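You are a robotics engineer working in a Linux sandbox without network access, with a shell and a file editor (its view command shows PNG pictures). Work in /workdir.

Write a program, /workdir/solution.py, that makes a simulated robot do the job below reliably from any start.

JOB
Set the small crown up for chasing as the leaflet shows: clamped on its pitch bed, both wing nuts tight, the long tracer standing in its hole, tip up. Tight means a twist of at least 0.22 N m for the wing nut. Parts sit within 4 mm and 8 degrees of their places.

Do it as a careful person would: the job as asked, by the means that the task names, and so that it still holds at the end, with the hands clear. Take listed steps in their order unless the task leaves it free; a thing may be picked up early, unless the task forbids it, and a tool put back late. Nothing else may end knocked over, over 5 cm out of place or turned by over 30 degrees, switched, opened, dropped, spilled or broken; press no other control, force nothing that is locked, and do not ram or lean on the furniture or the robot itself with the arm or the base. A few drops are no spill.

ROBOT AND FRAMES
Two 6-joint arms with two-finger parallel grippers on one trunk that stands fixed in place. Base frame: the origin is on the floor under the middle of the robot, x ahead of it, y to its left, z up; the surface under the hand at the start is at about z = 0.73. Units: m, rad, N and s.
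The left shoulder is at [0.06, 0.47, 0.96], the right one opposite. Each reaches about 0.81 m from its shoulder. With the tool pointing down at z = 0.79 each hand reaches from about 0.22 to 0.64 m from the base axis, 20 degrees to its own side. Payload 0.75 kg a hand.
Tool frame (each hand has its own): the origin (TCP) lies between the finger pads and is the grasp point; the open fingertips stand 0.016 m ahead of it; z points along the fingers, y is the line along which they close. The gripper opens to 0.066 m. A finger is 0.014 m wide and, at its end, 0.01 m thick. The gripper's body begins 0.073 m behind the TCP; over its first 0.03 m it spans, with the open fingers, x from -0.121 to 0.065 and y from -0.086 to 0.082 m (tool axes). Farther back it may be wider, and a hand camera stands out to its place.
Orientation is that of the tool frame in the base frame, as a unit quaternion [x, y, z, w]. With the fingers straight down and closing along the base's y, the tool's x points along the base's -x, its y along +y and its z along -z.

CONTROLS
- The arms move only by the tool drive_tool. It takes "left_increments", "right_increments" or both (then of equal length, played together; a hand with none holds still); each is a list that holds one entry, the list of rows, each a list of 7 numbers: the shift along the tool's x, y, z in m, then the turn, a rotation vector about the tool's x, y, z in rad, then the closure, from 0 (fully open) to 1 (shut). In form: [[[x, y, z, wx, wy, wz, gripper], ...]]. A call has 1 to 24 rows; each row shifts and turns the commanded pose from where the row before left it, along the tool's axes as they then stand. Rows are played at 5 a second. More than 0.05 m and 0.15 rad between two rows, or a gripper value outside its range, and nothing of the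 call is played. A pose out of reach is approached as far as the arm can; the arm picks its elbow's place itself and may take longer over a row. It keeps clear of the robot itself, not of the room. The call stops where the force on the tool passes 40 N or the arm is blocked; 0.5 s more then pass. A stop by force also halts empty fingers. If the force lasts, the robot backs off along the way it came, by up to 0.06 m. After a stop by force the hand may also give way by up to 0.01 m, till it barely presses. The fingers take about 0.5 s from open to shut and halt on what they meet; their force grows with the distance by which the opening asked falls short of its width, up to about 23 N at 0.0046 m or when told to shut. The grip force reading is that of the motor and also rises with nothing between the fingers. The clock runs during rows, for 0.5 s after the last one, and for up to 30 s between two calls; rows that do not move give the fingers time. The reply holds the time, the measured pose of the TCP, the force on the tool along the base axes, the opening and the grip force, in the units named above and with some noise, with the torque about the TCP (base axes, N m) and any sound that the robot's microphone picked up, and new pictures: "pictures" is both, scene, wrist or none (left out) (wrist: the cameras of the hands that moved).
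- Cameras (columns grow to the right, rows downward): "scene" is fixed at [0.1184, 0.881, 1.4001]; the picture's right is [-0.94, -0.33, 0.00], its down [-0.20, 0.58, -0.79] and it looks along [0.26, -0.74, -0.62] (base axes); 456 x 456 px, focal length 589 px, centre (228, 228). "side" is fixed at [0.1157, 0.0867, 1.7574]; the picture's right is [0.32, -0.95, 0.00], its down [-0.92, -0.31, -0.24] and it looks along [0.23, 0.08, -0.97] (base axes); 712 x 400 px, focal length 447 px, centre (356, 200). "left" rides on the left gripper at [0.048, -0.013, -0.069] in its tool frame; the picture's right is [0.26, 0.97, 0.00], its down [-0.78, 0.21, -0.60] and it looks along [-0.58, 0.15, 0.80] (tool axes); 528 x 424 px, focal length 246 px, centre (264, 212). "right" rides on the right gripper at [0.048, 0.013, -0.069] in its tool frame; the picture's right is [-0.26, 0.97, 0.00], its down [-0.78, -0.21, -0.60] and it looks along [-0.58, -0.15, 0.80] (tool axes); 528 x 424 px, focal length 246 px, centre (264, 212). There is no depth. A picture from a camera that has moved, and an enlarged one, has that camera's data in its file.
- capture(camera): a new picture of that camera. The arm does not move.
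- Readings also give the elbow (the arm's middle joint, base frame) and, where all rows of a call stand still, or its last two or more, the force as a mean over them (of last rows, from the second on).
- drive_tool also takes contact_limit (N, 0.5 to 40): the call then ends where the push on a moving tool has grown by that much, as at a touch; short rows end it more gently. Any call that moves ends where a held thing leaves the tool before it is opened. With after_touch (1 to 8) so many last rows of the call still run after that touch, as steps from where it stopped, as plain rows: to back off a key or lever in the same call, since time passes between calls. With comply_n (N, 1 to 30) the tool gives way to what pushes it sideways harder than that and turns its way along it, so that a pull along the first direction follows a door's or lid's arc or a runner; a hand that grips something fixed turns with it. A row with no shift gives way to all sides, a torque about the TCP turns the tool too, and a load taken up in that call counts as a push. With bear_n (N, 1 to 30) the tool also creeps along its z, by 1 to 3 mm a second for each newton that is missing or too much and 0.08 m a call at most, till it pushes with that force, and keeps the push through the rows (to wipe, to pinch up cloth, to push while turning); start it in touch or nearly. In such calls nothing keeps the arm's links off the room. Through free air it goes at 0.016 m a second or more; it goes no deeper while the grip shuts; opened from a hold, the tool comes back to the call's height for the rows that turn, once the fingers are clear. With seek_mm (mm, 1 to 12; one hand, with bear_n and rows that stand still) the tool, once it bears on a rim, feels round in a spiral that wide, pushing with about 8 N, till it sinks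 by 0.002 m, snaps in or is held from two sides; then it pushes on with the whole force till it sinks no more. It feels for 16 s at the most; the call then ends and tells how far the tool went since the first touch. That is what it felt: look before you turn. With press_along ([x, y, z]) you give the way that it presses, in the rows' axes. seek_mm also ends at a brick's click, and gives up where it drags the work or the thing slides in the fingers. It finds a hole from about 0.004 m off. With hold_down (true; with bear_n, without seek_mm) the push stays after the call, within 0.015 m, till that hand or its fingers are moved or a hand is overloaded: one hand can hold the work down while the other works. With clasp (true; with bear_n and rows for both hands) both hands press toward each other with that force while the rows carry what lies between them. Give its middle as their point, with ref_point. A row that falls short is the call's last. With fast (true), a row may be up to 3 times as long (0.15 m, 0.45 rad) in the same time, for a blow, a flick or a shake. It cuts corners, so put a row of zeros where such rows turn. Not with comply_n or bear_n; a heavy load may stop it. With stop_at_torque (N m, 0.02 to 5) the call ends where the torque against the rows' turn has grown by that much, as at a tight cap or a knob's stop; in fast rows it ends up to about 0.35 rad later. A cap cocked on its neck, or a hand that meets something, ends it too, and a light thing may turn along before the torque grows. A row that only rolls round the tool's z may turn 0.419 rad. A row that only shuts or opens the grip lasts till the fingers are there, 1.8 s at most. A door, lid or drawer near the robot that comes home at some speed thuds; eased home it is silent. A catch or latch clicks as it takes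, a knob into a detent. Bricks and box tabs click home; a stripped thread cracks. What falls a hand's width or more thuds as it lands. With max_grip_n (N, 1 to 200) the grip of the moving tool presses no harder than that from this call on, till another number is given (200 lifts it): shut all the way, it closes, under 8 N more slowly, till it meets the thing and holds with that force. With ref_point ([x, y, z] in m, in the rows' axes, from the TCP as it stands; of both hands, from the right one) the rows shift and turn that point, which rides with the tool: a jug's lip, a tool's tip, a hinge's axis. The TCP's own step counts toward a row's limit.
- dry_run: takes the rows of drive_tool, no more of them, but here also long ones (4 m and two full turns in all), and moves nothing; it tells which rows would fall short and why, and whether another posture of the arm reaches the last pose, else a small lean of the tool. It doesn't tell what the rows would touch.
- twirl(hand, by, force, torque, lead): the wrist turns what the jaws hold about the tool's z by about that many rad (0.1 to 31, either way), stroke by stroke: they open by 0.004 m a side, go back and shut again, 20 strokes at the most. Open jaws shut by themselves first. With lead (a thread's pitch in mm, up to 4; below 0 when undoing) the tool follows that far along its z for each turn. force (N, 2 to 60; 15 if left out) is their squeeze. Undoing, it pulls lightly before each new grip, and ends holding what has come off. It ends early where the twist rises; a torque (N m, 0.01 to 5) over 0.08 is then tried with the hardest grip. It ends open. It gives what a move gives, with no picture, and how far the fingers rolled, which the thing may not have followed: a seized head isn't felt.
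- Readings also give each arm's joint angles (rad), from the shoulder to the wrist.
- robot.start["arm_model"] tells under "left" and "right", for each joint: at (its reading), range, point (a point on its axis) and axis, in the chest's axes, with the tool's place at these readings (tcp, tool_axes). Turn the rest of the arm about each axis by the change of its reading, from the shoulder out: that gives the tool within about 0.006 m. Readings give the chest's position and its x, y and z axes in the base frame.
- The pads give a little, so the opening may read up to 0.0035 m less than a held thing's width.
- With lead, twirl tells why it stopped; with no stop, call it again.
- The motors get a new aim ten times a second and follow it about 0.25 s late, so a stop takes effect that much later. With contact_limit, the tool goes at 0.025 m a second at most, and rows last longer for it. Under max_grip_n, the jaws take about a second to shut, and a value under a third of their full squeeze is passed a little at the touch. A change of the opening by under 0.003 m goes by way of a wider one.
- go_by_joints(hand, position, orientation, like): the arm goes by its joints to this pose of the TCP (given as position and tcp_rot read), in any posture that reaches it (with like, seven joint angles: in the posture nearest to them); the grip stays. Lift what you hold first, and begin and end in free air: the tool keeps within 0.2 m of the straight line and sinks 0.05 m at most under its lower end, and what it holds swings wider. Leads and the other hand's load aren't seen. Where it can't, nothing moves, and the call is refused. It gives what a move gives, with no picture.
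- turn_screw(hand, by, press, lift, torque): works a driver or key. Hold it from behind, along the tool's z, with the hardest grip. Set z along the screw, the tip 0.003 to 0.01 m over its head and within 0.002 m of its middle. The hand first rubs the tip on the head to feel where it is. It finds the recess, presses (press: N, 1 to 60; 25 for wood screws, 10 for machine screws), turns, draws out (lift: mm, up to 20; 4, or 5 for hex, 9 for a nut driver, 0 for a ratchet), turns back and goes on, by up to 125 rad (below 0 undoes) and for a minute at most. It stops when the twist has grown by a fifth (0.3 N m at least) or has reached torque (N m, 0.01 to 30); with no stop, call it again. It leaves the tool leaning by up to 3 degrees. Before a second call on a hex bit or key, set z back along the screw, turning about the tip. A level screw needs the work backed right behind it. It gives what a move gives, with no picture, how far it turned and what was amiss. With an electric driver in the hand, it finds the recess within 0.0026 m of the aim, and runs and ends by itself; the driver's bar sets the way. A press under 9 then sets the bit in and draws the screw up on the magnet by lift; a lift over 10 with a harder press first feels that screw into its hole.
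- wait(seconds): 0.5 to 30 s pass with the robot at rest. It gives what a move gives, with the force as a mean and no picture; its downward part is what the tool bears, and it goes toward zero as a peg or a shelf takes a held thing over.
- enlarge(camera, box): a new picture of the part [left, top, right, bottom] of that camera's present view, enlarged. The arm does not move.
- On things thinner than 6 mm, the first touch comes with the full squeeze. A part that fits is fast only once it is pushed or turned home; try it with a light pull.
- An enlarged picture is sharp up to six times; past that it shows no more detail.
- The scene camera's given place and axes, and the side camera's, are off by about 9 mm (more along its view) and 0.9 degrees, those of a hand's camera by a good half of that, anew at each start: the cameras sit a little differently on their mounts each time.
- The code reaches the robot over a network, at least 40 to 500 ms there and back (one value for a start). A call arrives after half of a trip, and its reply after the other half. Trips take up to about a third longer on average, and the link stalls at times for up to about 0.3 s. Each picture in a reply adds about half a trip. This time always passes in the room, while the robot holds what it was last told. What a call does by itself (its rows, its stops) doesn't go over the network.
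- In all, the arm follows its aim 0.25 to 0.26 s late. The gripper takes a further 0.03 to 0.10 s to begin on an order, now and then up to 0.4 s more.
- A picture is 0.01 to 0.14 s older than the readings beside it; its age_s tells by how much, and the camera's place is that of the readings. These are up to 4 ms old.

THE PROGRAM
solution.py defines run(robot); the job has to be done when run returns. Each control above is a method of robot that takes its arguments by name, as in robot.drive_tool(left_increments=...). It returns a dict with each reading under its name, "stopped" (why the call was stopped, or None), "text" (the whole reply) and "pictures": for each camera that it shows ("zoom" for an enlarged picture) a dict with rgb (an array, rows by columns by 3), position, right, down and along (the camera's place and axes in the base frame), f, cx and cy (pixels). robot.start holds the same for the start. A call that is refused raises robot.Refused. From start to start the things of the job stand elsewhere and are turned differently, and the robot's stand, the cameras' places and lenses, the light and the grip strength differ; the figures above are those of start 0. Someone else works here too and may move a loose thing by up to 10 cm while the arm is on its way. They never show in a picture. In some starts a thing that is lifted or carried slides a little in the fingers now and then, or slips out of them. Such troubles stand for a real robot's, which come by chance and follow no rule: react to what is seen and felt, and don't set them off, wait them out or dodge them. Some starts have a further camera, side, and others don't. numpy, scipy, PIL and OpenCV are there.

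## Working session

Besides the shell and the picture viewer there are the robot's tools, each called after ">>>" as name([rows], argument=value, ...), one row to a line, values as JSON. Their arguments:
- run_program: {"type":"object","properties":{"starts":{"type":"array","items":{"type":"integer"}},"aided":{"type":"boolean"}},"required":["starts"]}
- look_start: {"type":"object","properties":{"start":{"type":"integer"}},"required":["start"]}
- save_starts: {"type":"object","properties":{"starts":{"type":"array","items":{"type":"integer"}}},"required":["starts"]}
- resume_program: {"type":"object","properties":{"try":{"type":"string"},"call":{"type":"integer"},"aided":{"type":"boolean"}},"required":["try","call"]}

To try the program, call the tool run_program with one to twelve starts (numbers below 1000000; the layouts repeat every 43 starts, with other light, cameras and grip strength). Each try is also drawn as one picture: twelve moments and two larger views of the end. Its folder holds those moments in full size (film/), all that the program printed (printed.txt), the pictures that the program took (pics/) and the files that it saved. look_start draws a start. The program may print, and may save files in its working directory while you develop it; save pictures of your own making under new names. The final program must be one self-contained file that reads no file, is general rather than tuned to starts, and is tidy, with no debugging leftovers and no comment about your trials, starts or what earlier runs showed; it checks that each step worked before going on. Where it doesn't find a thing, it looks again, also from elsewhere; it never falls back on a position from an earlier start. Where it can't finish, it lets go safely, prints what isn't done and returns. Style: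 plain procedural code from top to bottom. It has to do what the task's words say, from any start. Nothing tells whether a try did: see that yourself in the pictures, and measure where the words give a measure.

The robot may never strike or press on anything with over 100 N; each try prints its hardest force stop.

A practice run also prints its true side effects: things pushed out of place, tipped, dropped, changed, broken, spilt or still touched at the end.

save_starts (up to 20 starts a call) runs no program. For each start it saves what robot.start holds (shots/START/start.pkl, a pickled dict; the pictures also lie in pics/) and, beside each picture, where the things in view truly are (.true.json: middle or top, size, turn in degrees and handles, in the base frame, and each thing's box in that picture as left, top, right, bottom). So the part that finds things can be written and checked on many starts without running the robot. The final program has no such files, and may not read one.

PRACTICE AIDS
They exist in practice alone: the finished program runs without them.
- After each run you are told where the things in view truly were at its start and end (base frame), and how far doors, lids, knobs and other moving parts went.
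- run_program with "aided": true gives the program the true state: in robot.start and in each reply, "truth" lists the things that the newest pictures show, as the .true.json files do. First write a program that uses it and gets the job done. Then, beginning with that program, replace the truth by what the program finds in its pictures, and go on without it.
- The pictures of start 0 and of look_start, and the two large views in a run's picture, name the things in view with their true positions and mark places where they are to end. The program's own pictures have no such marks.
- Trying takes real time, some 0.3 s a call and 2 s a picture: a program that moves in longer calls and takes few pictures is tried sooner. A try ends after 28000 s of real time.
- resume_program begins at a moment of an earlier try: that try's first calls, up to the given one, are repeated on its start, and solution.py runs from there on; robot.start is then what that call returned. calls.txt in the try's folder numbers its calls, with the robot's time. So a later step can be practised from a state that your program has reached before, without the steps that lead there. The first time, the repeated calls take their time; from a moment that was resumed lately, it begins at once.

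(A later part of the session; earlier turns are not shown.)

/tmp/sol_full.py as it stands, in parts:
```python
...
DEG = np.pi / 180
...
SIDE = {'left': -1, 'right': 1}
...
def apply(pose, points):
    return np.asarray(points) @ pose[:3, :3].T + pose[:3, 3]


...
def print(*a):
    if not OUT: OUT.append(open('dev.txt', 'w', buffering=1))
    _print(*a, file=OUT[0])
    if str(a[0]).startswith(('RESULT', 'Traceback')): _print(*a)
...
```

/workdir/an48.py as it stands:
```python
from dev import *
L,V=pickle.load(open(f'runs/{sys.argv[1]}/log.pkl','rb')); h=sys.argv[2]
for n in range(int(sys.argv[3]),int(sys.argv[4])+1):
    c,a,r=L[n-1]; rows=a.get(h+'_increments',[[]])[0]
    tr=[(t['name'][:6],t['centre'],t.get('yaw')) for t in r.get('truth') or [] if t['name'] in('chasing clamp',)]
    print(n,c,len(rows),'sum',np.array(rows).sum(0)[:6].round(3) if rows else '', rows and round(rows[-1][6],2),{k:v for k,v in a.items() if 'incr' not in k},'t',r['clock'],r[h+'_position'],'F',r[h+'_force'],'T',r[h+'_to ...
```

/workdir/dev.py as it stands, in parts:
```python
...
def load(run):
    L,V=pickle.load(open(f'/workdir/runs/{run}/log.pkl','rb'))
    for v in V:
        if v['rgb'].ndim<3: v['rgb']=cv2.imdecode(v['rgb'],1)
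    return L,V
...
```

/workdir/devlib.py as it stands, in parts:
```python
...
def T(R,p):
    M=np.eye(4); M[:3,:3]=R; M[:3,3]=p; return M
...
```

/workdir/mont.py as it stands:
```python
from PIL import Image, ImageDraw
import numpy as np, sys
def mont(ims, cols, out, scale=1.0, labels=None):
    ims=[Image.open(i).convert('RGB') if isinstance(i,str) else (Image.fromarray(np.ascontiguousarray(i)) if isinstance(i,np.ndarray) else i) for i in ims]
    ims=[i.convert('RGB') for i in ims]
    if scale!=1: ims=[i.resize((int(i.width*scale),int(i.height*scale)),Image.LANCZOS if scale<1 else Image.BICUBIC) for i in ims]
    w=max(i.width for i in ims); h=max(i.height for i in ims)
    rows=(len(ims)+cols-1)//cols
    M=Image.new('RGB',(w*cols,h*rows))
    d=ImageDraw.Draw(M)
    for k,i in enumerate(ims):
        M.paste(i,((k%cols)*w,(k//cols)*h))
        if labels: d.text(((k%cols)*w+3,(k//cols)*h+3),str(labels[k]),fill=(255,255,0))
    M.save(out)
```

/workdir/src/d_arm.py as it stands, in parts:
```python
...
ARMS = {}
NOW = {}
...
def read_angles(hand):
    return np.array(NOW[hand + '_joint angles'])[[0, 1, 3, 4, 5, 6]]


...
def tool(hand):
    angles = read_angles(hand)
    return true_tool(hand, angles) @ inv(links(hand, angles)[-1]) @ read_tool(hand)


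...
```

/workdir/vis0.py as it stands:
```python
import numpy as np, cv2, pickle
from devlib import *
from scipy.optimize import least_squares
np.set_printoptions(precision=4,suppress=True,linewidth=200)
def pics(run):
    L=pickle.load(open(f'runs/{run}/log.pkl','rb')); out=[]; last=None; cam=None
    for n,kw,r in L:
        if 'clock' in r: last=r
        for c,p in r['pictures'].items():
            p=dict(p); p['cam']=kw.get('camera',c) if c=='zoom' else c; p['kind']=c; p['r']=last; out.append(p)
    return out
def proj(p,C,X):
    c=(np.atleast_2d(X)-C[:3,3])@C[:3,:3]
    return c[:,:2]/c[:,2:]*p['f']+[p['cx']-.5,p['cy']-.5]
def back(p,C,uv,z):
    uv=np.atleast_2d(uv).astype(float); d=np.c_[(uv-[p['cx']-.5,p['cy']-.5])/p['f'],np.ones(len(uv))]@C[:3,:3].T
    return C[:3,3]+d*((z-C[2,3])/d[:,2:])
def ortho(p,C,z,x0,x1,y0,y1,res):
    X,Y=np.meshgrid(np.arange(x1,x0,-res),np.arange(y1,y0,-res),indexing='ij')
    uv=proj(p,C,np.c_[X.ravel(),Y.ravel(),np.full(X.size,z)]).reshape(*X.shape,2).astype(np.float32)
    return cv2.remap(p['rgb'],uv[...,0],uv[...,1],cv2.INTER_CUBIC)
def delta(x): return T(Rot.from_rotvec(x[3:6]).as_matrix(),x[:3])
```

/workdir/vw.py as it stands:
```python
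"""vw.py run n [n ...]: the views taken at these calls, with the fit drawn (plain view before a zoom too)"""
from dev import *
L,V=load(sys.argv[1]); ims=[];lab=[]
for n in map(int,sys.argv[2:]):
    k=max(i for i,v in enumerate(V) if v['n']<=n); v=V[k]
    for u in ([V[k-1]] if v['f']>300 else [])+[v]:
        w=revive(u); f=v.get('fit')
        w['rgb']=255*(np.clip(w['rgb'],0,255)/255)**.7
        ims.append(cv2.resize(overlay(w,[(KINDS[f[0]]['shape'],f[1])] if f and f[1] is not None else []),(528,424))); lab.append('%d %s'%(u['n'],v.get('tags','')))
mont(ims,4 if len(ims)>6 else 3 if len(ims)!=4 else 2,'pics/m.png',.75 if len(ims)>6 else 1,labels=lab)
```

```bash
cd /workdir; sed -i "s/    tr=\[(t/    if 'clock' not in r or h+'_position' not in r: print(n,c); continue\n    tr=[(t/" an48.py; python3 an48.py 038_start80 left 356 374 | cut -c1-330; python3 - <<'E'
import pickle
L,V=pickle.load(open('runs/038_start80/log.pkl','rb'))
last=None
for i,(c,a,r) in enumerate(L):
    for t in r.get('truth') or []:
        if t['name']=='chasing clamp' and (t['centre'],t.get('yaw'))!=last: last=(t['centre'],t.get('yaw')); print(i+1,c,last)
E
```

```text
356 drive_tool 10 sum [ 0.    -0.     0.    -0.    -0.    -3.901] 0.18 {} t 562.1 [0.5326, 0.0992, 0.8875] F [16.1, -12.3, -0.2] T [0.09, -0.04, -0.1] gap 0.0539 0.0 q [0.648 0.937 0.646 0.052 1.44  0.983]  [('chasin', [0.467, 0.052, 0.807], -90.0)]
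357 capture
358 drive_tool 1 sum [0. 0. 0. 0. 0. 0.] 0.65 {} t 563.8 [0.5313, 0.0995, 0.8872] F [0.5, 0.7, -3.9] T [-0.1, -0.01, -0.1] gap 0.0229 0.1 q [0.649 0.934 0.654 0.054 1.438 0.998]  [('chasin', [0.467, 0.052, 0.807], -90.0)]
359 drive_tool 1 sum [-0.    -0.     0.     0.    -0.     0.353] 0.65 {} t 564.7 [0.5321, 0.0985, 0.8922] F [-3.0, 2.5, -3.3] T [-0.03, -0.05, 0.08] gap 0.0229 0.1 q [0.649 0.932 0.641 0.056 1.447 0.66 ]  [('chasin', [0.467, 0.052, 0.807], -90.0)]
360 drive_tool 21 sum [ 0.    -0.     0.     0.    -0.     3.548] 0.65 {'stop_at_torque': 0.18} t 569.5 [0.5329, 0.0987, 0.8931] F [-1.5, 1.0, -1.8] T [0.02, -0.05, 0.13] gap 0.0232 0.9 q [ 0.649  0.932  0.639  0.051  1.445 -2.89 ]  [('chasin', [0.467, 0.052, 0.807], -90.0)]
361 drive_tool 1 sum [0. 0. 0. 0. 0. 0.] 0.18 {} t 570.6 [0.5329, 0.0988, 0.8942] F [-9.1, 6.6, -2.4] T [0.02, -0.13, 0.08] gap 0.0539 0.1 q [ 0.649  0.932  0.637  0.051  1.45  -2.901]  [('chasin', [0.467, 0.052, 0.807], -90.0)]
362 drive_tool 10 sum [ 0.     0.     0.    -0.    -0.    -3.899] 0.18 {} t 573.2 [0.5333, 0.0976, 0.8947] F [10.2, -6.6, 0.9] T [-0.02, 0.05, -0.07] gap 0.0539 0.2 q [0.649 0.932 0.635 0.054 1.445 0.984]  [('chasin', [0.467, 0.052, 0.807], -90.0)]
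363 capture
364 drive_tool 1 sum [ 0.    -0.     0.     0.    -0.    -0.098] 0.18 {} t 575.1 [0.5321, 0.0986, 0.8947] F [-8.3, 7.1, -2.6] T [-0.03, -0.03, -0.1] gap 0.0539 0.0 q [0.649 0.93  0.635 0.052 1.452 1.089]  [('chasin', [0.467, 0.052, 0.807], -90.0)]
365 drive_tool 2 sum [-0.004  0.006  0.011 -0.022  0.009 -0.01 ] 0.18 {} t 576.2 [0.5334, 0.0994, 0.8921] F [0.7, -1.4, 1.9] T [0.08, 0.01, 0.02] gap 0.0539 0.0 q [0.646 0.934 0.639 0.054 1.447 1.089]  [('chasin', [0.467, 0.052, 0.807], -90.0)]
366 drive_tool 2 sum [ 0.     0.001  0.004 -0.01   0.003  0.011] 0.18 {} t 577.2 [0.5317, 0.1005, 0.8859] F [-14.6, 9.7, -1.2] T [-0.05, 0.0, 0.12] gap 0.0539 0.1 q [0.646 0.958 0.611 0.054 1.475 1.089]  [('chasin', [0.467, 0.052, 0.807], -90.0)]
367 drive_tool 1 sum [0. 0. 0. 0. 0. 0.] 0.65 {} t 578.3 [0.5323, 0.1001, 0.883] F [7.8, -5.5, 0.8] T [0.15, 0.03, 0.05] gap 0.0232 0.1 q [0.646 0.96  0.62  0.056 1.464 1.089]  [('chasin', [0.467, 0.052, 0.807], -90.0)]
368 drive_tool 1 sum [ 0.    -0.     0.    -0.    -0.     0.348] 0.65 {} t 579.2 [0.5328, 0.1006, 0.8854] F [-2.5, 1.9, -0.1] T [-0.03, 0.13, 0.03] gap 0.0232 0.2 q [0.646 0.96  0.609 0.052 1.473 0.749]  [('chasin', [0.467, 0.052, 0.807], -90.0)]
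369 drive_tool 22 sum [-0.     0.     0.    -0.    -0.     3.639] 0.65 {'stop_at_torque': 0.18} t 584.4 [0.5341, 0.1009, 0.8812] F [-3.5, 1.8, -1.3] T [0.01, -0.02, 0.12] gap 0.0226 1.5 q [ 0.644  0.967  0.609  0.052  1.464 -2.896]  [('chasin', [0.467, 0.052, 0.807], -90.0)]
370 drive_tool 1 sum [0. 0. 0. 0. 0. 0.] 0.18 {} t 585.4 [0.5343, 0.1007, 0.8808] F [9.6, -6.7, 1.6] T [0.13, 0.0, 0.05] gap 0.0538 0.0 q [ 0.644  0.969  0.609  0.052  1.463 -2.897]  [('chasin', [0.467, 0.052, 0.807], -90.0)]
371 drive_tool 10 sum [-0.    -0.     0.    -0.    -0.    -3.903] 0.18 {} t 588.2 [0.5405, 0.1167, 0.8782] F [-7.4, 6.9, -1.9] T [0.14, 0.07, -0.1] gap 0.0538 0.0 q [0.618 0.967 0.618 0.047 1.48  0.988]  [('chasin', [0.485, 0.036, 0.807], -98.0)]
372 capture
373 drive_tool 7 sum [ 0.002 -0.001 -0.039 -0.019  0.012  0.008] 0.18 {} t 590.9 [0.5327, 0.1078, 0.9242] F [-12.7, 9.8, -2.1] T [-0.1, -0.03, 0.04] gap 0.0538 0.1 q [0.637 1.    0.4   0.052 1.665 1.   ]  [('chasin', [0.485, 0.036, 0.807], -98.0)]
374 capture
1 go_by_joints ([0.467, 0.052, 0.807], -90.0)
371 drive_tool ([0.485, 0.036, 0.807], -98.0)
```

View /workdir/pics/m.png

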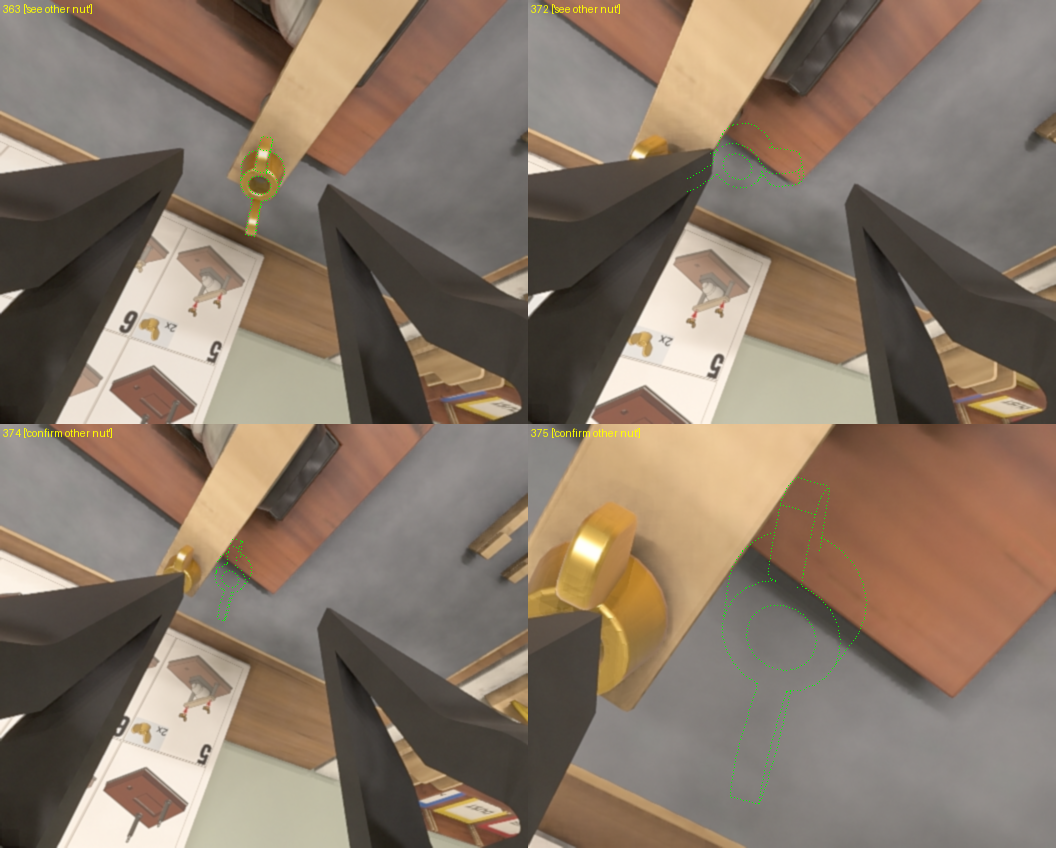

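```bash
cd /workdir; cat > an49.py <<'E'
from dev import *
import fnmatch
for run in sorted(os.listdir('runs')):
    if not any(fnmatch.fnmatch(run,p) for p in sys.argv[1:]) or not os.path.exists(f'runs/{run}/log.pkl'): continue
    L,V=pickle.load(open(f'runs/{run}/log.pkl','rb')); st=L[0][2]
    rows=[]; prev=None
    def state(h,r,v):
        ARMS[h]=dict(errors=v['errors'],foot=v['foot'],shoulder=np.array([0.0002,0,.9601])+[.06,-.47*SIDE[h],0]); NOW.update(r); T=tool(h)
        lean=np.arccos(-T[2,2]); p=apply(T,(0,0,.016))
        return p*1e3,lean/DEG,(p[2]-.031*np.sin(lean))*1e3-114.7
    for v in V:
        if not any(t.startswith('see') for t in v.get('tags',[])): continue
        n=v['n']; h=v['hand']; c,a,r=L[n-2]
        if c!='drive_tool' or abs(np.array(a[h+'_increments'][0]).sum(0)[5])<2.5 or np.abs(np.array(a[h+'_increments'][0]).sum(0)[:3]).max()>.001: 
            if rows: rows.append(None)
            continue
        s0=state(h,L[n-3][2],v); s1=state(h,r,v)
        rows.append((s0[2],s1[2],s1[1],s1[0][2],np.hypot(abs(s1[0][0])-68,s1[0][1]-46),read_angles(h)[2]))
    grp=[[]]
    for x in rows:
        if x is None: grp.append([])
        else: grp[-1].append(x)
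    for g in grp:
        if len(g)>2: g=np.array(g); print(run,'lean %4.1f elbow %.2f'%(g[:,2].mean(),g[:,5].mean()),'margin',' '.join('%3.0f'%min(a,b) for a,b in g[:,:2]),'| min %.1f'%g[:,:2].min(),'xy max %.1f'%g[:,4].max(),'tips',g[[0,-1],3].round())
E
python3 an49.py '036*' '038*'; grep -h "sight" runs/03[68]*/dev.txt | awk '{print $4}' | sort | uniq -c;  grep -H "sight.*False" runs/03[68]*/dev.txt | head -20
```

```text
036_start0 lean  0.3 elbow 1.63 margin  13  12  12  11  11  11  11   9  10  10  10  10   9   7 | min 6.7 xy max 2.1 tips [128. 122.]
036_start0 lean  0.2 elbow 2.09 margin  12  14  14  12  11  11  10  11  10  10  11  11  10 | min 10.2 xy max 2.8 tips [127. 125.]
036_start18 lean 14.7 elbow 0.65 margin   5   2   9   2   7  -3   2   1   1   0   1   0   2 | min -2.8 xy max 5.8 tips [130. 124.]
036_start26 lean 16.8 elbow 0.65 margin   3   4   3   3   1  12  -1   3  -2   4   1   7   4 | min -1.5 xy max 14.3 tips [127. 130.]
036_start26 lean  0.5 elbow 0.75 margin  16  20   8   9   9   3  10   6  13   2  11   0   8 | min 0.5 xy max 4.5 tips [131. 124.]
036_start3 lean  0.5 elbow 0.76 margin   9  13  10  11   9  13   7  17   1  15   0  14   7 | min 0.3 xy max 4.7 tips [124. 123.]
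036_start3 lean 16.2 elbow 0.68 margin  10   3   8   3   4  10  -4   5  -5   3   5   4 | min -5.0 xy max 4.6 tips [134. 129.]
036_start36 lean  0.6 elbow 0.85 margin   7  20   8  16   5  12   8   9   6   5   5   6 | min 5.1 xy max 3.7 tips [122. 124.]
036_start36 lean  0.7 elbow 0.71 margin  17   8  12  19   3  18   5  11   1  16   3  14 | min 0.7 xy max 4.2 tips [132. 131.]
038_start49 lean  0.6 elbow 0.78 margin  11   9  19  10   9  12   4  17   3  14   9  10   6   7 | min 3.2 xy max 5.1 tips [131. 122.]
038_start49 lean 16.1 elbow 0.65 margin  13   9  -1  10  -1  10  -6  11  -1   5  -4   5  -2  -0   1 | min -5.8 xy max 5.1 tips [138. 125.]
038_start52 lean 13.9 elbow 0.63 margin   3  -2  -4   4   1   8   1   0   0   1  -1   1 | min -3.7 xy max 6.4 tips [125. 123.]
038_start52 lean  0.5 elbow 0.95 margin  10  19  15  12  11   8  14   7   8   7   6   8   6 | min 6.1 xy max 2.9 tips [125. 122.]
038_start57 lean  0.4 elbow 1.62 margin  10  16  10  13   9  11  11   9   8   8   8   8   8 | min 7.6 xy max 3.5 tips [125. 123.]
038_start57 lean  0.3 elbow 2.09 margin  11  14  15  10  12  13   9   9   9   9   8   8   8 | min 7.7 xy max 3.7 tips [126. 123.]
038_start59 lean  0.3 elbow 0.68 margin  17  13   9  10  10   8   9   8  11   9   5  11   7 | min 5.3 xy max 1.7 tips [132. 121.]
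038_start59 lean  0.4 elbow 1.48 margin  11  17  12  14  13  13  13  12  12  12   7   9   9 | min 7.0 xy max 3.1 tips [126. 124.]
038_start61 lean 14.4 elbow 0.63 margin   2   3  15   0  10   3   2   7  -1   2   3   6 | min -1.1 xy max 12.0 tips [125. 131.]
038_start61 lean  0.3 elbow 0.95 margin   8  13  13  13  15  10   8   9   7  13   6  12 | min 5.5 xy max 4.6 tips [123. 127.]
038_start62 lean 18.1 elbow 0.64 margin  -1   2   8  -3   5   1   2  -2   5  -1   4  -1   2 | min -2.5 xy max 11.4 tips [125. 128.]
038_start62 lean  0.3 elbow 1.39 margin  11  17  12  11  12  14  14  11  11  10   9   9   9 | min 8.8 xy max 3.2 tips [126. 124.]
038_start66 lean  0.3 elbow 0.74 margin  11  12  15  12  10  11  10   9  10  10   9   9 | min 8.8 xy max 3.3 tips [126. 124.]
038_start66 lean  0.2 elbow 1.38 margin  11  15  16  13  15  12  11  11  10  10  11   7 | min 7.4 xy max 2.2 tips [125. 122.]
038_start69 lean 17.0 elbow 0.66 margin   3   7  -0   8  -0  10  -0   8  -0   8   7  -3  -6 | min -5.7 xy max 10.8 tips [126. 124.]
038_start69 lean  0.3 elbow 0.74 margin  14  15   9  15  14  10  13   8   7   5  13  -2 | min -1.7 xy max 3.0 tips [132. 115.]
038_start77 lean  0.6 elbow 0.83 margin   8  11  11   9  10  10   9   8   9  10   9  11 | min 7.5 xy max 2.0 tips [124. 127.]
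038_start77 lean  0.4 elbow 1.41 margin  10  17  12  15  10  14   8  12   6  12   7   8 | min 6.1 xy max 4.2 tips [125. 123.]
038_start80 lean  6.6 elbow 0.66 margin  11  12   8  13   7  13  -1 | min -1.2 xy max 18.7 tips [131. 116.]
038_start83 lean  5.7 elbow 0.63 margin   7   6  11   5  10  11   6   5   4   5   1   6 | min 1.2 xy max 2.3 tips [124. 124.]
038_start83 lean  5.5 elbow 0.69 margin  10  13  13  14   7   9  11   7   9   1   1  10 | min 1.2 xy max 2.0 tips [130. 127.]
     21 False
    129 True
runs/036_start18/dev.txt:#107   sight left False [0. 0. 0. 0. 0. 0.]
runs/036_start18/dev.txt:#122   sight left False [0. 0. 0. 0. 0. 0.]
runs/036_start6/dev.txt:#224   sight left False [0. 0. 0. 0. 0. 0.]
runs/038_start49/dev.txt:#179   sight left False [0. 0. 0. 0. 0. 0.]
runs/038_start52/dev.txt:#110   sight left False [0. 0. 0. 0. 0. 0.]
runs/038_start52/dev.txt:#112   sight left False [0. 0. 0. 0. 0. 0.]
runs/038_start61/dev.txt:#148   sight left False [0. 0. 0. 0. 0. 0.]
runs/038_start61/dev.txt:#163   sight left False [0. 0. 0. 0. 0. 0.]
runs/038_start61/dev.txt:#179   sight left False [0. 0. 0. 0. 0. 0.]
runs/038_start61/dev.txt:#277   sight left False [0. 0. 0. 0. 0. 0.]
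runs/038_start61/dev.txt:#343   sight left False [0. 0. 0. 0. 0. 0.]
runs/038_start61/dev.txt:#345   sight left False [0. 0. 0. 0. 0. 0.]
runs/038_start61/dev.txt:#364   sight left False [0. 0. 0. 0. 0. 0.]
runs/038_start61/dev.txt:#588   sight left False [0. 0. 0. 0. 0. 0.]
runs/038_start62/dev.txt:#153   sight right False [0. 0. 0. 0. 0. 0.]
runs/038_start62/dev.txt:#196   sight right False [0. 0. 0. 0. 0. 0.]
runs/038_start62/dev.txt:#255   sight right False [0. 0. 0. 0. 0. 0.]
runs/038_start66/dev.txt:#170   sight left False [0. 0. 0. 0. 0. 0.]
runs/038_start69/dev.txt:#283   sight right False [0. 0. 0. 0. 0. 0.]
runs/038_start77/dev.txt:#168   sight left False [0. 0. 0. 0. 0. 0.]
```

```bash
cd /workdir; grep -nE "plan|FAIL|LOST|SEAT|TIGHTEN|STOP|BACK|RESULT|lower" runs/038_start61/dev.txt | cut -c1-150 | awk 'NR<=75'
```

```text
16:#80 plan bed ('left', 'g10 w55 l1>0', '[ 60. 210.   0.] [  0.   0. -30.]', False, 11.3) 1.7s
18:#91   lower 7 [ 0.6 -0.3 -0.4] [-0.7 -0.3 -0.1] F [3.5, -1.8, 2.1]
19:  [93 drive_tool] STOP stopped in row 7 (left hand): the held thing left the tool; the commanded pose is now the measured one
20:#93   LOST bed [ 95. 196.  15.]
21:#93  TAKE FAILED bed 0.0
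23:#97 plan bed ('left', 'g10 w55 l1>0', '[ 60. 210.   0.] [  0.   0. -30.]', False, 11.3) 1.5s
25:#108   lower 7 [-1.9  0.7 -0.1] [ 0.5  1.  -0. ] F [-6.8, 5.3, 2.9]
29:#129   lower 15 [ 1.1 -0.6  0.9] [-1.   0.5 -0.1] F [0.0, -0.8, 6.1]
30:#131 plan bed ('left', 'g21 w55 l50>50', '[ 0.  24.5 23.7] [0. 0. 0.]', True, 8.3) 1.7s
32:#143   lower 8 [-0.7  0.2 -0.7] [-0.3  0.6  0. ] F [-10.0, 2.5, 4.1]
36:#159   lower 10 [ 1.2 -1.4  1.7] [-1.6 -0.1  0.3] F [0.1, -0.5, 0.4]
40:#175   lower 11 [ 1.1 -0.7  2.4] [-0.6 -0.5  0.6] F [-5.2, 5.7, 2.6]
44:#191   lower 11 [-0.4 -1.7  2.4] [-1.4 -0.3  0.1] F [-4.1, 4.4, 2.4]
48:#208   lower 12 [ 1.4 -0.2  1.4] [-1.3  0.2  0.2] F [-2.1, 1.9, 1.2]
54:#225   lower 10 [ 0.8 -1.2  2.7] [-1.9 -0.1  0.3] F [-5.6, 4.0, 3.2]
60:#243   lower 11 [ 1.5 -1.6  2.4] [-1.3 -0.1  0. ] F [-6.3, 5.0, 3.0]
62:#245  put_down BACK
64:#258   lower 10 [ 2.2 -1.   4.2] [-1.3  0.2  0. ] F [4.9, -1.8, -0.9]
65:#260 plan bed ('left', 'g21 w55 l51>50', '[ 0.  24.5 23.7] [0. 0. 0.]', True, 9.8) 2.0s
67:#272   lower 9 [-0.3 -0.1 -1.4] [-0.   0.4 -0.2] F [-11.1, 3.5, 3.3]
71:#289   lower 11 [ 1.2 -0.7  2. ] [-0.9 -0.1 -0.2] F [-1.6, 1.4, -0.1]
75:#304   lower 10 [ 1.6 -0.3  3.5] [-1.6 -0.1  0.2] F [-3.4, 4.4, 2.5]
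79:#321   lower 12 [ 0.1 -0.8  2.2] [-1.  -0.1  0.2] F [-5.8, 6.0, 4.1]
83:#339   lower 13 [ 2.4 -0.3  1.3] [-1.  -0.1  0.4] F [-2.5, 4.7, 5.2]
89:#358   lower 12 [ 0.3 -1.6  1.7] [-1.2  0.1  0.1] F [-7.1, 6.0, 3.7]
97:#375   lower 10 [ 0.2 -0.2  7.7] [-0.7  0.  -0.4] F [-4.6, 7.1, 4.6]
99:#377  put_down BACK
101:#389   lower 9 [ 0.2 -1.3  2.2] [-0.8 -0.1  0.5] F [-11.2, 4.6, 4.5]
102:#391 plan bed ('left', 'g10 w55 l1>0', '[ 60. 210.   0.] [  0.   0. -30.]', False, 11.3) 2.7s
104:#404   lower 8 [ 0.4 -0.1 -0.8] [ 0.2 -0.  -0.1] F [-1.7, 1.9, 2.1]
108:#421   lower 11 [ 0.6 -1.   1.2] [-0.4 -0.1  0.2] F [-4.7, 2.7, 2.8]
109:#423 plan bed ('left', 'g10 w55 l0>0', '[ 60. 210.   0.] [  0.   0. -30.]', False, 11.3) 1.8s
111:#434   lower 7 [-1.7  1.8 -0.6] [-0.1  0.1 -0. ] F [-5.5, 4.0, 1.8]
115:#450   lower 10 [ 1.1 -0.4  1.6] [-0.3 -0.2  0.1] F [-3.2, 2.7, 2.9]
116:#452 plan bed ('left', 'g10 w55 l0>0', '[ 60. 210.   0.] [  0.   0. -30.]', False, 11.3) 4.2s
118:#464   lower 8 [-0.3  0.4  0.3] [-0.4 -0.2 -0.1] F [0.9, -0.5, 2.8]
122:#483   lower 13 [ 0.3 -0.   1. ] [-0.3  0.1  0.2] F [-4.3, 2.8, 7.1]
123:#485 plan bed ('left', 'g10 w55 l0>0', '[ 60. 210.   0.] [  0.   0. -30.]', False, 11.3) 2.0s
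125:#497   lower 8 [-0.1  0.3 -0.2] [-0.1  0.3  0.2] F [-1.3, 0.0, 3.2]
129:#517   lower 14 [ 0.4 -0.3  1.1] [-0.6 -0.2  0.1] F [-4.4, 2.1, 5.1]
130:#519 plan bed ('left', 'g10 w55 l0>0', '[ 60. 210.   0.] [  0.   0. -30.]', False, 11.3) 2.2s
132:#532   lower 9 [-0.8  1.2 -1.7] [-0.6  0.2  0.1] F [-3.2, 1.1, 2.3]
136:#550   lower 12 [ 0.6 -0.5  1. ] [-0.4 -0.  -0. ] F [0.5, -1.3, 10.8]
137:#552 plan bed ('left', 'g10 w55 l0>0', '[ 60. 210.   0.] [  0.   0. -30.]', False, 11.3) 2.1s
139:#565   lower 9 [ 0.3  0.4 -0.8] [-0.4 -0.1  0. ] F [1.2, -1.2, 2.3]
140:  [567 drive_tool] STOP stopped in row 7 (left hand): the held thing left the tool; the commanded pose is now the measured one
141:#567   LOST bed [ 60. 209.  15.]
142:#567  TAKE FAILED bed 0.0
144:#571 plan bed ('left', 'g21 w55 l49>50', '[ 0.  24.5 23.7] [0. 0. 0.]', True, 11.3) 4.2s
146:#583   lower 8 [-0.6 -0.1 -0.8] [-0.5  0.5  0. ] F [-6.6, 2.1, 3.9]
150:#598   lower 9 [-0.2 -0.7  4.4] [-0.7 -0.2 -0. ] F [-4.6, 6.6, 5.0]
153:#602 SEAT bed left t 973.0
155:#602 plan crown ('left', 'g11 w57 l10>10', '[ 0.  19.8 70.2] [-90.  90.   0.]', True, 4.1) 0.1s
157:#614   lower 9 [ 0.6  0.  -0.2] [-0.  -0.3 -0.2] F [1.9, -0.1, 2.8]
158:  [616 drive_tool] STOP stopped in row 7 (left hand): the held thing left the tool; the commanded pose is now the measured one
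159:#616   LOST crown [-42. 247.  15.]
160:#616  TAKE FAILED crown 0.0002
162:#619 plan crown ('left', 'g11 w57 l10>10', '[ 0.  19.8 70.2] [-90.  90.   0.]', True, 4.1) 0.1s
164:#629   lower 7 [-0.7 -0.1 -0.1] [-0.5  0.1  0.1] F [0.8, -1.8, 3.7]
168:#649   lower 14 [ 1.5 -1.2  1. ] [-0.8 -0.4 -0. ] F [0.7, -0.9, 6.2]
171:#653 SEAT crown left t 1046.5
173:#653 plan bar ('right', 'g29 w24 l10>10', '[  0.  46. 103.] [0. 0. 0.]', True, 6.1) 0.1s
175:#664   lower 7 [ 0.2 -0.1  0.1] [-0.1 -0.  -0.1] F [-6.7, -2.9, 2.8]
181:#690   lower 18 [-0.3 -0.3  1.9] [ 1.   0.1 -0. ] F [-7.6, -10.5, -3.2]
184:#694 SEAT bar right t 1108.2
186:#694 plan other nut ('right', 'g14 w40 l20>20', '[ 68.   46.  122.5] [  0.   0. 165.]', True, 4.0) 0.0s
188:#705   lower 7 [-0.1  0.5 -0.6] [ 0.7  0.  -0. ] F [-1.3, -0.6, 2.0]
192:#723   lower 10 [1.  0.4 2.5] [ 0.2 -0.7 -0.3] F [8.6, 8.7, 7.3]
198:#743   lower 13 [0.4 0.6 2.6] [ 1.  -0.1  0.1] F [-10.9, -10.4, 0.9]
203:#762   lower 12 [-0.   0.7  2.3] [ 0.3 -0.2  0. ] F [-3.3, -2.9, 5.9]
205:  [765 drive_tool] STOP stopped in row 5 (right hand): the held thing left the tool; the commanded pose is now the measured one
206:#765   LOST other nut [68. 48. 15.]
208:#768 SEAT other nut right t 1208.3
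211:#783   lower 10 [ 0.3  0.9 -0. ] [-0.1  0.  -0.1] F [5.0, 3.9, 2.8]
223:  [868 drive_tool] STOP stopped in row 12 (right hand): the torque grew by the amount asked; the commanded pose is now the measured one
```

```bash
cd /workdir; sed -n 30,62p runs/038_start61/dev.txt | cut -c1-190;  sed -n 186,210p runs/038_start61/dev.txt | cut -c1-190; python3 vw.py 038_start61 148 160 176; python3 an48.py 038_start61 left 149 159 | cut -c1-250
```

```text
#131 plan bed ('left', 'g21 w55 l50>50', '[ 0.  24.5 23.7] [0. 0. 0.]', True, 8.3) 1.7s
#134  confirm bed True s0.80 moved [ 1.3 -1.7  0. ] [-0.7  0.4  0.4] T[-0.6 -1.5  0. ] y-120.0 t0
#143   lower 8 [-0.7  0.2 -0.7] [-0.3  0.6  0. ] F [-10.0, 2.5, 4.1]
#146   held True s0.47 moved [ 2.3  0.8 -0.7] [-0.2  3.3  0.1] gap 0.0557 at [ 60.8 211.5  35.9] [  2.7   0.8 -30.1] T[ 0.6 -1.2 -1.1] y-120.0 t1
#148   sight left False [0. 0. 0. 0. 0. 0.]
#148   held True s0.57 moved [ 1.3 -0.2  2.8] [0.4 1.5 0.5] gap 0.0557 at [-0.  24.7 64.6] [ 1.6 -0.  -0. ] T[ 1.   0.3 -2.4] y-90.0 t2
#159   lower 10 [ 1.2 -1.4  1.7] [-1.6 -0.1  0.3] F [0.1, -0.5, 0.4]
#160   held True s0.72 moved [-2.5  0.  -1.1] [-0.2 -1.1 -0.7] gap 0.0557 at [ 1.2 22.7 27.1] [-2.7  0.4  0.9] T[ 0.3 -0.6  0.1] y-89.0 t3
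#163   sight left False [0. 0. 0. 0. 0. 0.]
#163   held True s0.53 moved [ 2.9 -0.5  0.4] [0.9 2.7 0.7] gap 0.0557 at [ 1.  27.6 64.9] [ 2.9 -0.1 -1.1] T[-0.   0.8 -3.1] y-90.0 t1
#175   lower 11 [ 1.1 -0.7  2.4] [-0.6 -0.5  0.6] F [-5.2, 5.7, 2.6]
#176   held True s0.73 moved [-2.6  0.1 -0.5] [-0.3 -2.3 -0.3] gap 0.0557 at [ 1.2 22.8 27.6] [-2.8 -0.5  1. ] T[ 0.  -0.5 -0.4] y-89.0 t4
#179   sight left False [0. 0. 0. 0. 0. 0.]
#179   held True s0.55 moved [ 2.8 -0.2  0.4] [0.4 2.7 0.3] gap 0.0557 at [ 1.2 27.5 65. ] [ 3.  -0.  -0.3] T[ 0.2  0.7 -4. ] y-89.0 t1
#191   lower 11 [-0.4 -1.7  2.4] [-1.4 -0.3  0.1] F [-4.1, 4.4, 2.4]
#192   held True s0.74 moved [-2.8  0.1 -0.8] [-0.3 -1.9 -0.3] gap 0.0557 at [ 0.9 22.  27.9] [-3.3 -0.2  0.6] T[-0.2 -0.1 -0.1] y-89.0 t4
#195   sight left True [ 0.3 -0.7  0.  -1.5  0.4 -1.8]
#195   held True s0.58 moved [ 2.8 -0.3  0.3] [0.4 2.6 0.3] gap 0.0557 at [ 0.  25.6 66.8] [ 2.6 -0.2 -0.3] T[-0.  -0.1 -2.2] y-89.0 t1
#208   lower 12 [ 1.4 -0.2  1.4] [-1.3  0.2  0.2] F [-2.1, 1.9, 1.2]
#209   held True s0.73 moved [-4.   0.3 -1.5] [-0.1 -2.7  0.1] gap 0.0557 at [ 0.5 23.6 28.3] [-4.   0.   0.2] T[ 0.5 -0.4  1.3] y-89.0 t3
#212   sight left True [ 0.2 -0.2 -0.1 -0.3  0.4 -0.6]
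#212   held True s0.53 moved [4.8 0.  1. ] [0.  4.7 0.1] gap 0.0557 at [-0.3 27.  63.7] [ 4.5  0.1 -0.1] T[-0.2 -0.2 -3.4] y-89.0 t1
#214   sight left True [ 0.  -0.1  0.   0.5  0.4  0.3]
#214   held True s0.50 moved [0.6 0.3 0.4] [-0.2  0.6 -0.2] gap 0.0557 at [ 0.9 24.4 71.1] [ 0.9 -0.3  0.2] T[ 0.9 -0.9 -2.9] y-89.0 t3
#225   lower 10 [ 0.8 -1.2  2.7] [-1.9 -0.1  0.3] F [-5.6, 4.0, 3.2]
#226   held True s0.75 moved [-3.6  0.1 -0.8] [-0.1 -2.4 -0.1] gap 0.0557 at [ 0.9 23.5 28.9] [-4.3 -0.   0.5] T[ 0.9 -1.4 -0.1] y-89.0 t5
#229   sight left True [ 0.1 -0.  -0.   0.   0.3  0. ]
#229   held True s0.53 moved [ 4.  -0.   0.2] [0.1 3.7 0.2] gap 0.0557 at [ 1.  27.7 64.9] [3.7 0.1 0.1] T[ 1.  -0.3 -4.2] y-89.0 t1
#231   sight left True [ 0.  -0.1  0.   0.   0.1  0.1]
#231   held True s0.47 moved [0.9 0.2 0.2] [-0.1  1.  -0.1] gap 0.0557 at [ 1.9 23.5 73.5] [ 1.  -0.6  0.1] T[ 0.7 -0.8 -3.5] y-89.0 t5
#243   lower 11 [ 1.5 -1.6  2.4] [-1.3 -0.1  0. ] F [-6.3, 5.0, 3.0]
#244   held True s0.75 moved [-5.3 -0.6 -1. ] [ 0.5 -4.5  0.6] gap 0.0557 at [ 0.9 20.4 30.3] [-5.8 -0.5 -0.7] T[-0.2 -1.1  1.2] y-89.0 t6
#245  put_down BACK
#694 plan other nut ('right', 'g14 w40 l20>20', '[ 68.   46.  122.5] [  0.   0. 165.]', True, 4.0) 0.0s
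#697  confirm other nut True s0.70 moved [0.4 0.5 0.6] [0.  0.4 0.3] T[0.6 0.5 0.3] y152.0 t0
#705   lower 7 [-0.1  0.5 -0.6] [ 0.7  0.  -0. ] F [-1.3, -0.6, 2.0]
#709   held True s0.75 moved [-0.3 -0.8 -0.3] [ 0.7 -0.5  0.5] gap 0.0391 at [ -52.  -247.7   42.9] [  0.1  -0.1 -28.4] T[1.  0.3 0.9] y152.0 t0
#711   sight right True [-0.   0.4  0.1  0.1  0.3 -0.2]
#712   held True s0.74 moved [0.5 0.3 0.4] [ 0.1 -0.1 -0. ] gap 0.0391 at [ 65.3  44.3 165.9] [  0.4  -0.6 165.6] T[0.5 0.4 1.9] y-14.0 t0
#723   lower 10 [1.  0.4 2.5] [ 0.2 -0.7 -0.3] F [8.6, 8.7, 7.3]
#725   held True s0.74 moved [-0.5 -0.3  0.3] [ 0.8 -0.6  0.3] gap 0.0394 at [ 68.6  46.2 123.6] [  0.2  -0.3 164.7] T[-0.3  1.2  1.5] y-15.0 t0
#728   sight right True [-0.   0.2  0.   0.2  0.1 -0.1]
#729   held True s0.76 moved [0.5 0.  0.5] [0.  1.1 0.1] gap 0.0394 at [ 68.6  47.5 169.2] [ -1.2  -0.1 164.8] T[0.5 1.3 1.1] y-15.0 t2
#740    wiggle sank 0.2 [-11.8, -11.4, 3.1]
#742    wiggle sank 0.0 [-0.3, -1.6, 9.6]
#743   lower 13 [0.4 0.6 2.6] [ 1.  -0.1  0.1] F [-10.9, -10.4, 0.9]
#745   held True s0.74 moved [-0.3 -0.   0.1] [ 0.  -1.2 -0.3] gap 0.0394 at [ 68.3  46.4 123.9] [  0.2  -0.1 165.4] T[-0.7  0.4  1.8] y-15.0 t0
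#748   sight right True [ 0.   0.1  0.   0.2 -0.  -0.1]
#749   held True s0.76 moved [ 0.8 -0.1  3. ] [0.6 0.6 0.3] gap 0.0394 at [ 68.9  48.5 167.4] [ -0.9  -0.5 164.8] T[-0.   0.3  1.4] y-15.0 t1
#761    wiggle sank 0.4 [3.0, 3.5, 12.6]
#762   lower 12 [-0.   0.7  2.3] [ 0.3 -0.2  0. ] F [-3.3, -2.9, 5.9]
#764   held True s0.78 moved [-0.1 -0.2 -0.3] [ 0.6 -0.7  0. ] gap 0.0394 at [ 68.9  46.6 124. ] [  0.4  -0.4 165.2] T[-0.   0.6  1.9] y-15.0 t0
  [765 drive_tool] STOP stopped in row 5 (right hand): the held thing left the tool; the commanded pose is now the measured one
#765   LOST other nut [68. 48. 15.]
#768  confirm other nut True s0.64 moved [0.6 0.1 1.1] [   0.1   -0.1 -176.9] T[-0.4  0.1  1.6] y-12.0 t0
#768 SEAT other nut right t 1208.3
CK other_nut call 768
#772     see True s0.76 [ 68.4  45.9 122.6] [  0.1  -0.1 168. ] T[-1.   0.   0.6] y-12.0 t0
149 drive_tool 4 sum [ 0.018  0.001  0.008 -0.003 -0.03  -0.005] 1.0 {} t 324.7 [0.4069, -0.0173, 0.8166] F [1.1, -1.4, -0.2] T [0.15, -0.08, 0.14] gap 0.0557 33.0 q [ 0.747  0.78   1.504  1.403  0.665 -1.981]  [('chasin', [0.417, -0.048, 0.807], -90
150 drive_tool 1 sum [ 0.002  0.     0.002 -0.001 -0.004  0.001] 1.0 {} t 325.9 [0.4067, -0.0174, 0.8126] F [1.5, -1.5, 0.6] T [0.12, -0.05, 0.04] gap 0.0557 32.4 q [ 0.747  0.789  1.508  1.431  0.665 -2.012]  [('chasin', [0.417, -0.048, 0.807], -90.
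151 drive_tool 1 sum [ 0.002  0.     0.002 -0.001 -0.002 -0.001] 1.0 {} t 327.1 [0.4065, -0.0169, 0.8101] F [1.3, -1.9, 0.8] T [0.09, -0.01, 0.02] gap 0.0557 33.3 q [ 0.747  0.794  1.51   1.443  0.665 -2.023]  [('chasin', [0.417, -0.048, 0.807], -90.
152 drive_tool 1 sum [ 0.002  0.     0.002 -0.002 -0.005  0.003] 1.0 {} t 328.2 [0.406, -0.0164, 0.8048] F [-2.4, 1.1, 1.1] T [0.19, -0.06, 0.09] gap 0.0557 32.7 q [ 0.745  0.805  1.51   1.456  0.665 -2.044]  [('chasin', [0.417, -0.048, 0.807], -90.0
153 drive_tool 1 sum [ 0.002  0.001  0.002 -0.003 -0.008 -0.001] 1.0 {} t 329.3 [0.4059, -0.0166, 0.8007] F [-4.7, 4.2, 2.0] T [0.15, -0.05, 0.07] gap 0.0557 33.4 q [ 0.745  0.815  1.51   1.477  0.665 -2.059]  [('chasin', [0.417, -0.048, 0.807], -90.
154 drive_tool 1 sum [ 0.002  0.001  0.002 -0.004 -0.007  0.003] 1.0 {} t 330.5 [0.4076, -0.0175, 0.799] F [-0.4, 1.9, 1.2] T [0.07, 0.06, -0.09] gap 0.0557 32.8 q [ 0.745  0.822  1.51   1.506  0.663 -2.093]  [('chasin', [0.417, -0.048, 0.807], -90.0
155 drive_tool 1 sum [ 0.003 -0.001  0.002  0.004 -0.     0.001] 1.0 {} t 331.6 [0.4073, -0.0173, 0.7957] F [-2.3, 2.8, 1.8] T [0.09, 0.09, -0.12] gap 0.0557 32.9 q [ 0.745  0.829  1.51   1.513  0.663 -2.101]  [('chasin', [0.417, -0.048, 0.807], -90.
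156 drive_tool 1 sum [ 0.002 -0.     0.001 -0.     0.     0.   ] 1.0 {} t 332.8 [0.4074, -0.0177, 0.7957] F [-7.8, 7.9, 5.8] T [0.36, 0.09, 0.11] gap 0.0557 33.4 q [ 0.744  0.833  1.504  1.513  0.67  -2.103]  [('chasin', [0.417, -0.048, 0.807], -90.0
157 drive_tool 1 sum [ 0.002 -0.     0.001 -0.     0.     0.   ] 1.0 {} t 334.0 [0.4079, -0.0181, 0.7955] F [-4.4, 5.2, 5.1] T [0.42, 0.14, -0.02] gap 0.0557 33.0 q [ 0.744  0.836  1.503  1.518  0.672 -2.107]  [('chasin', [0.417, -0.048, 0.807], -90.
158 drive_tool 1 sum [ 0.002 -0.     0.001 -0.     0.     0.   ] 1.0 {} t 335.1 [0.4078, -0.0186, 0.795] F [-6.9, 7.6, 8.4] T [0.38, 0.13, -0.19] gap 0.0557 33.2 q [ 0.744  0.84   1.503  1.529  0.674 -2.117]  [('chasin', [0.417, -0.048, 0.807], -90.0
159 drive_tool 1 sum [-0.005  0.    -0.003 -0.     0.     0.   ] 1.0 {} t 336.3 [0.4076, -0.0187, 0.7946] F [0.1, -0.5, 0.4] T [0.17, -0.02, -0.23] gap 0.0557 32.8 q [ 0.744  0.84   1.503  1.529  0.674 -2.117]  [('chasin', [0.417, -0.048, 0.807], -90
```

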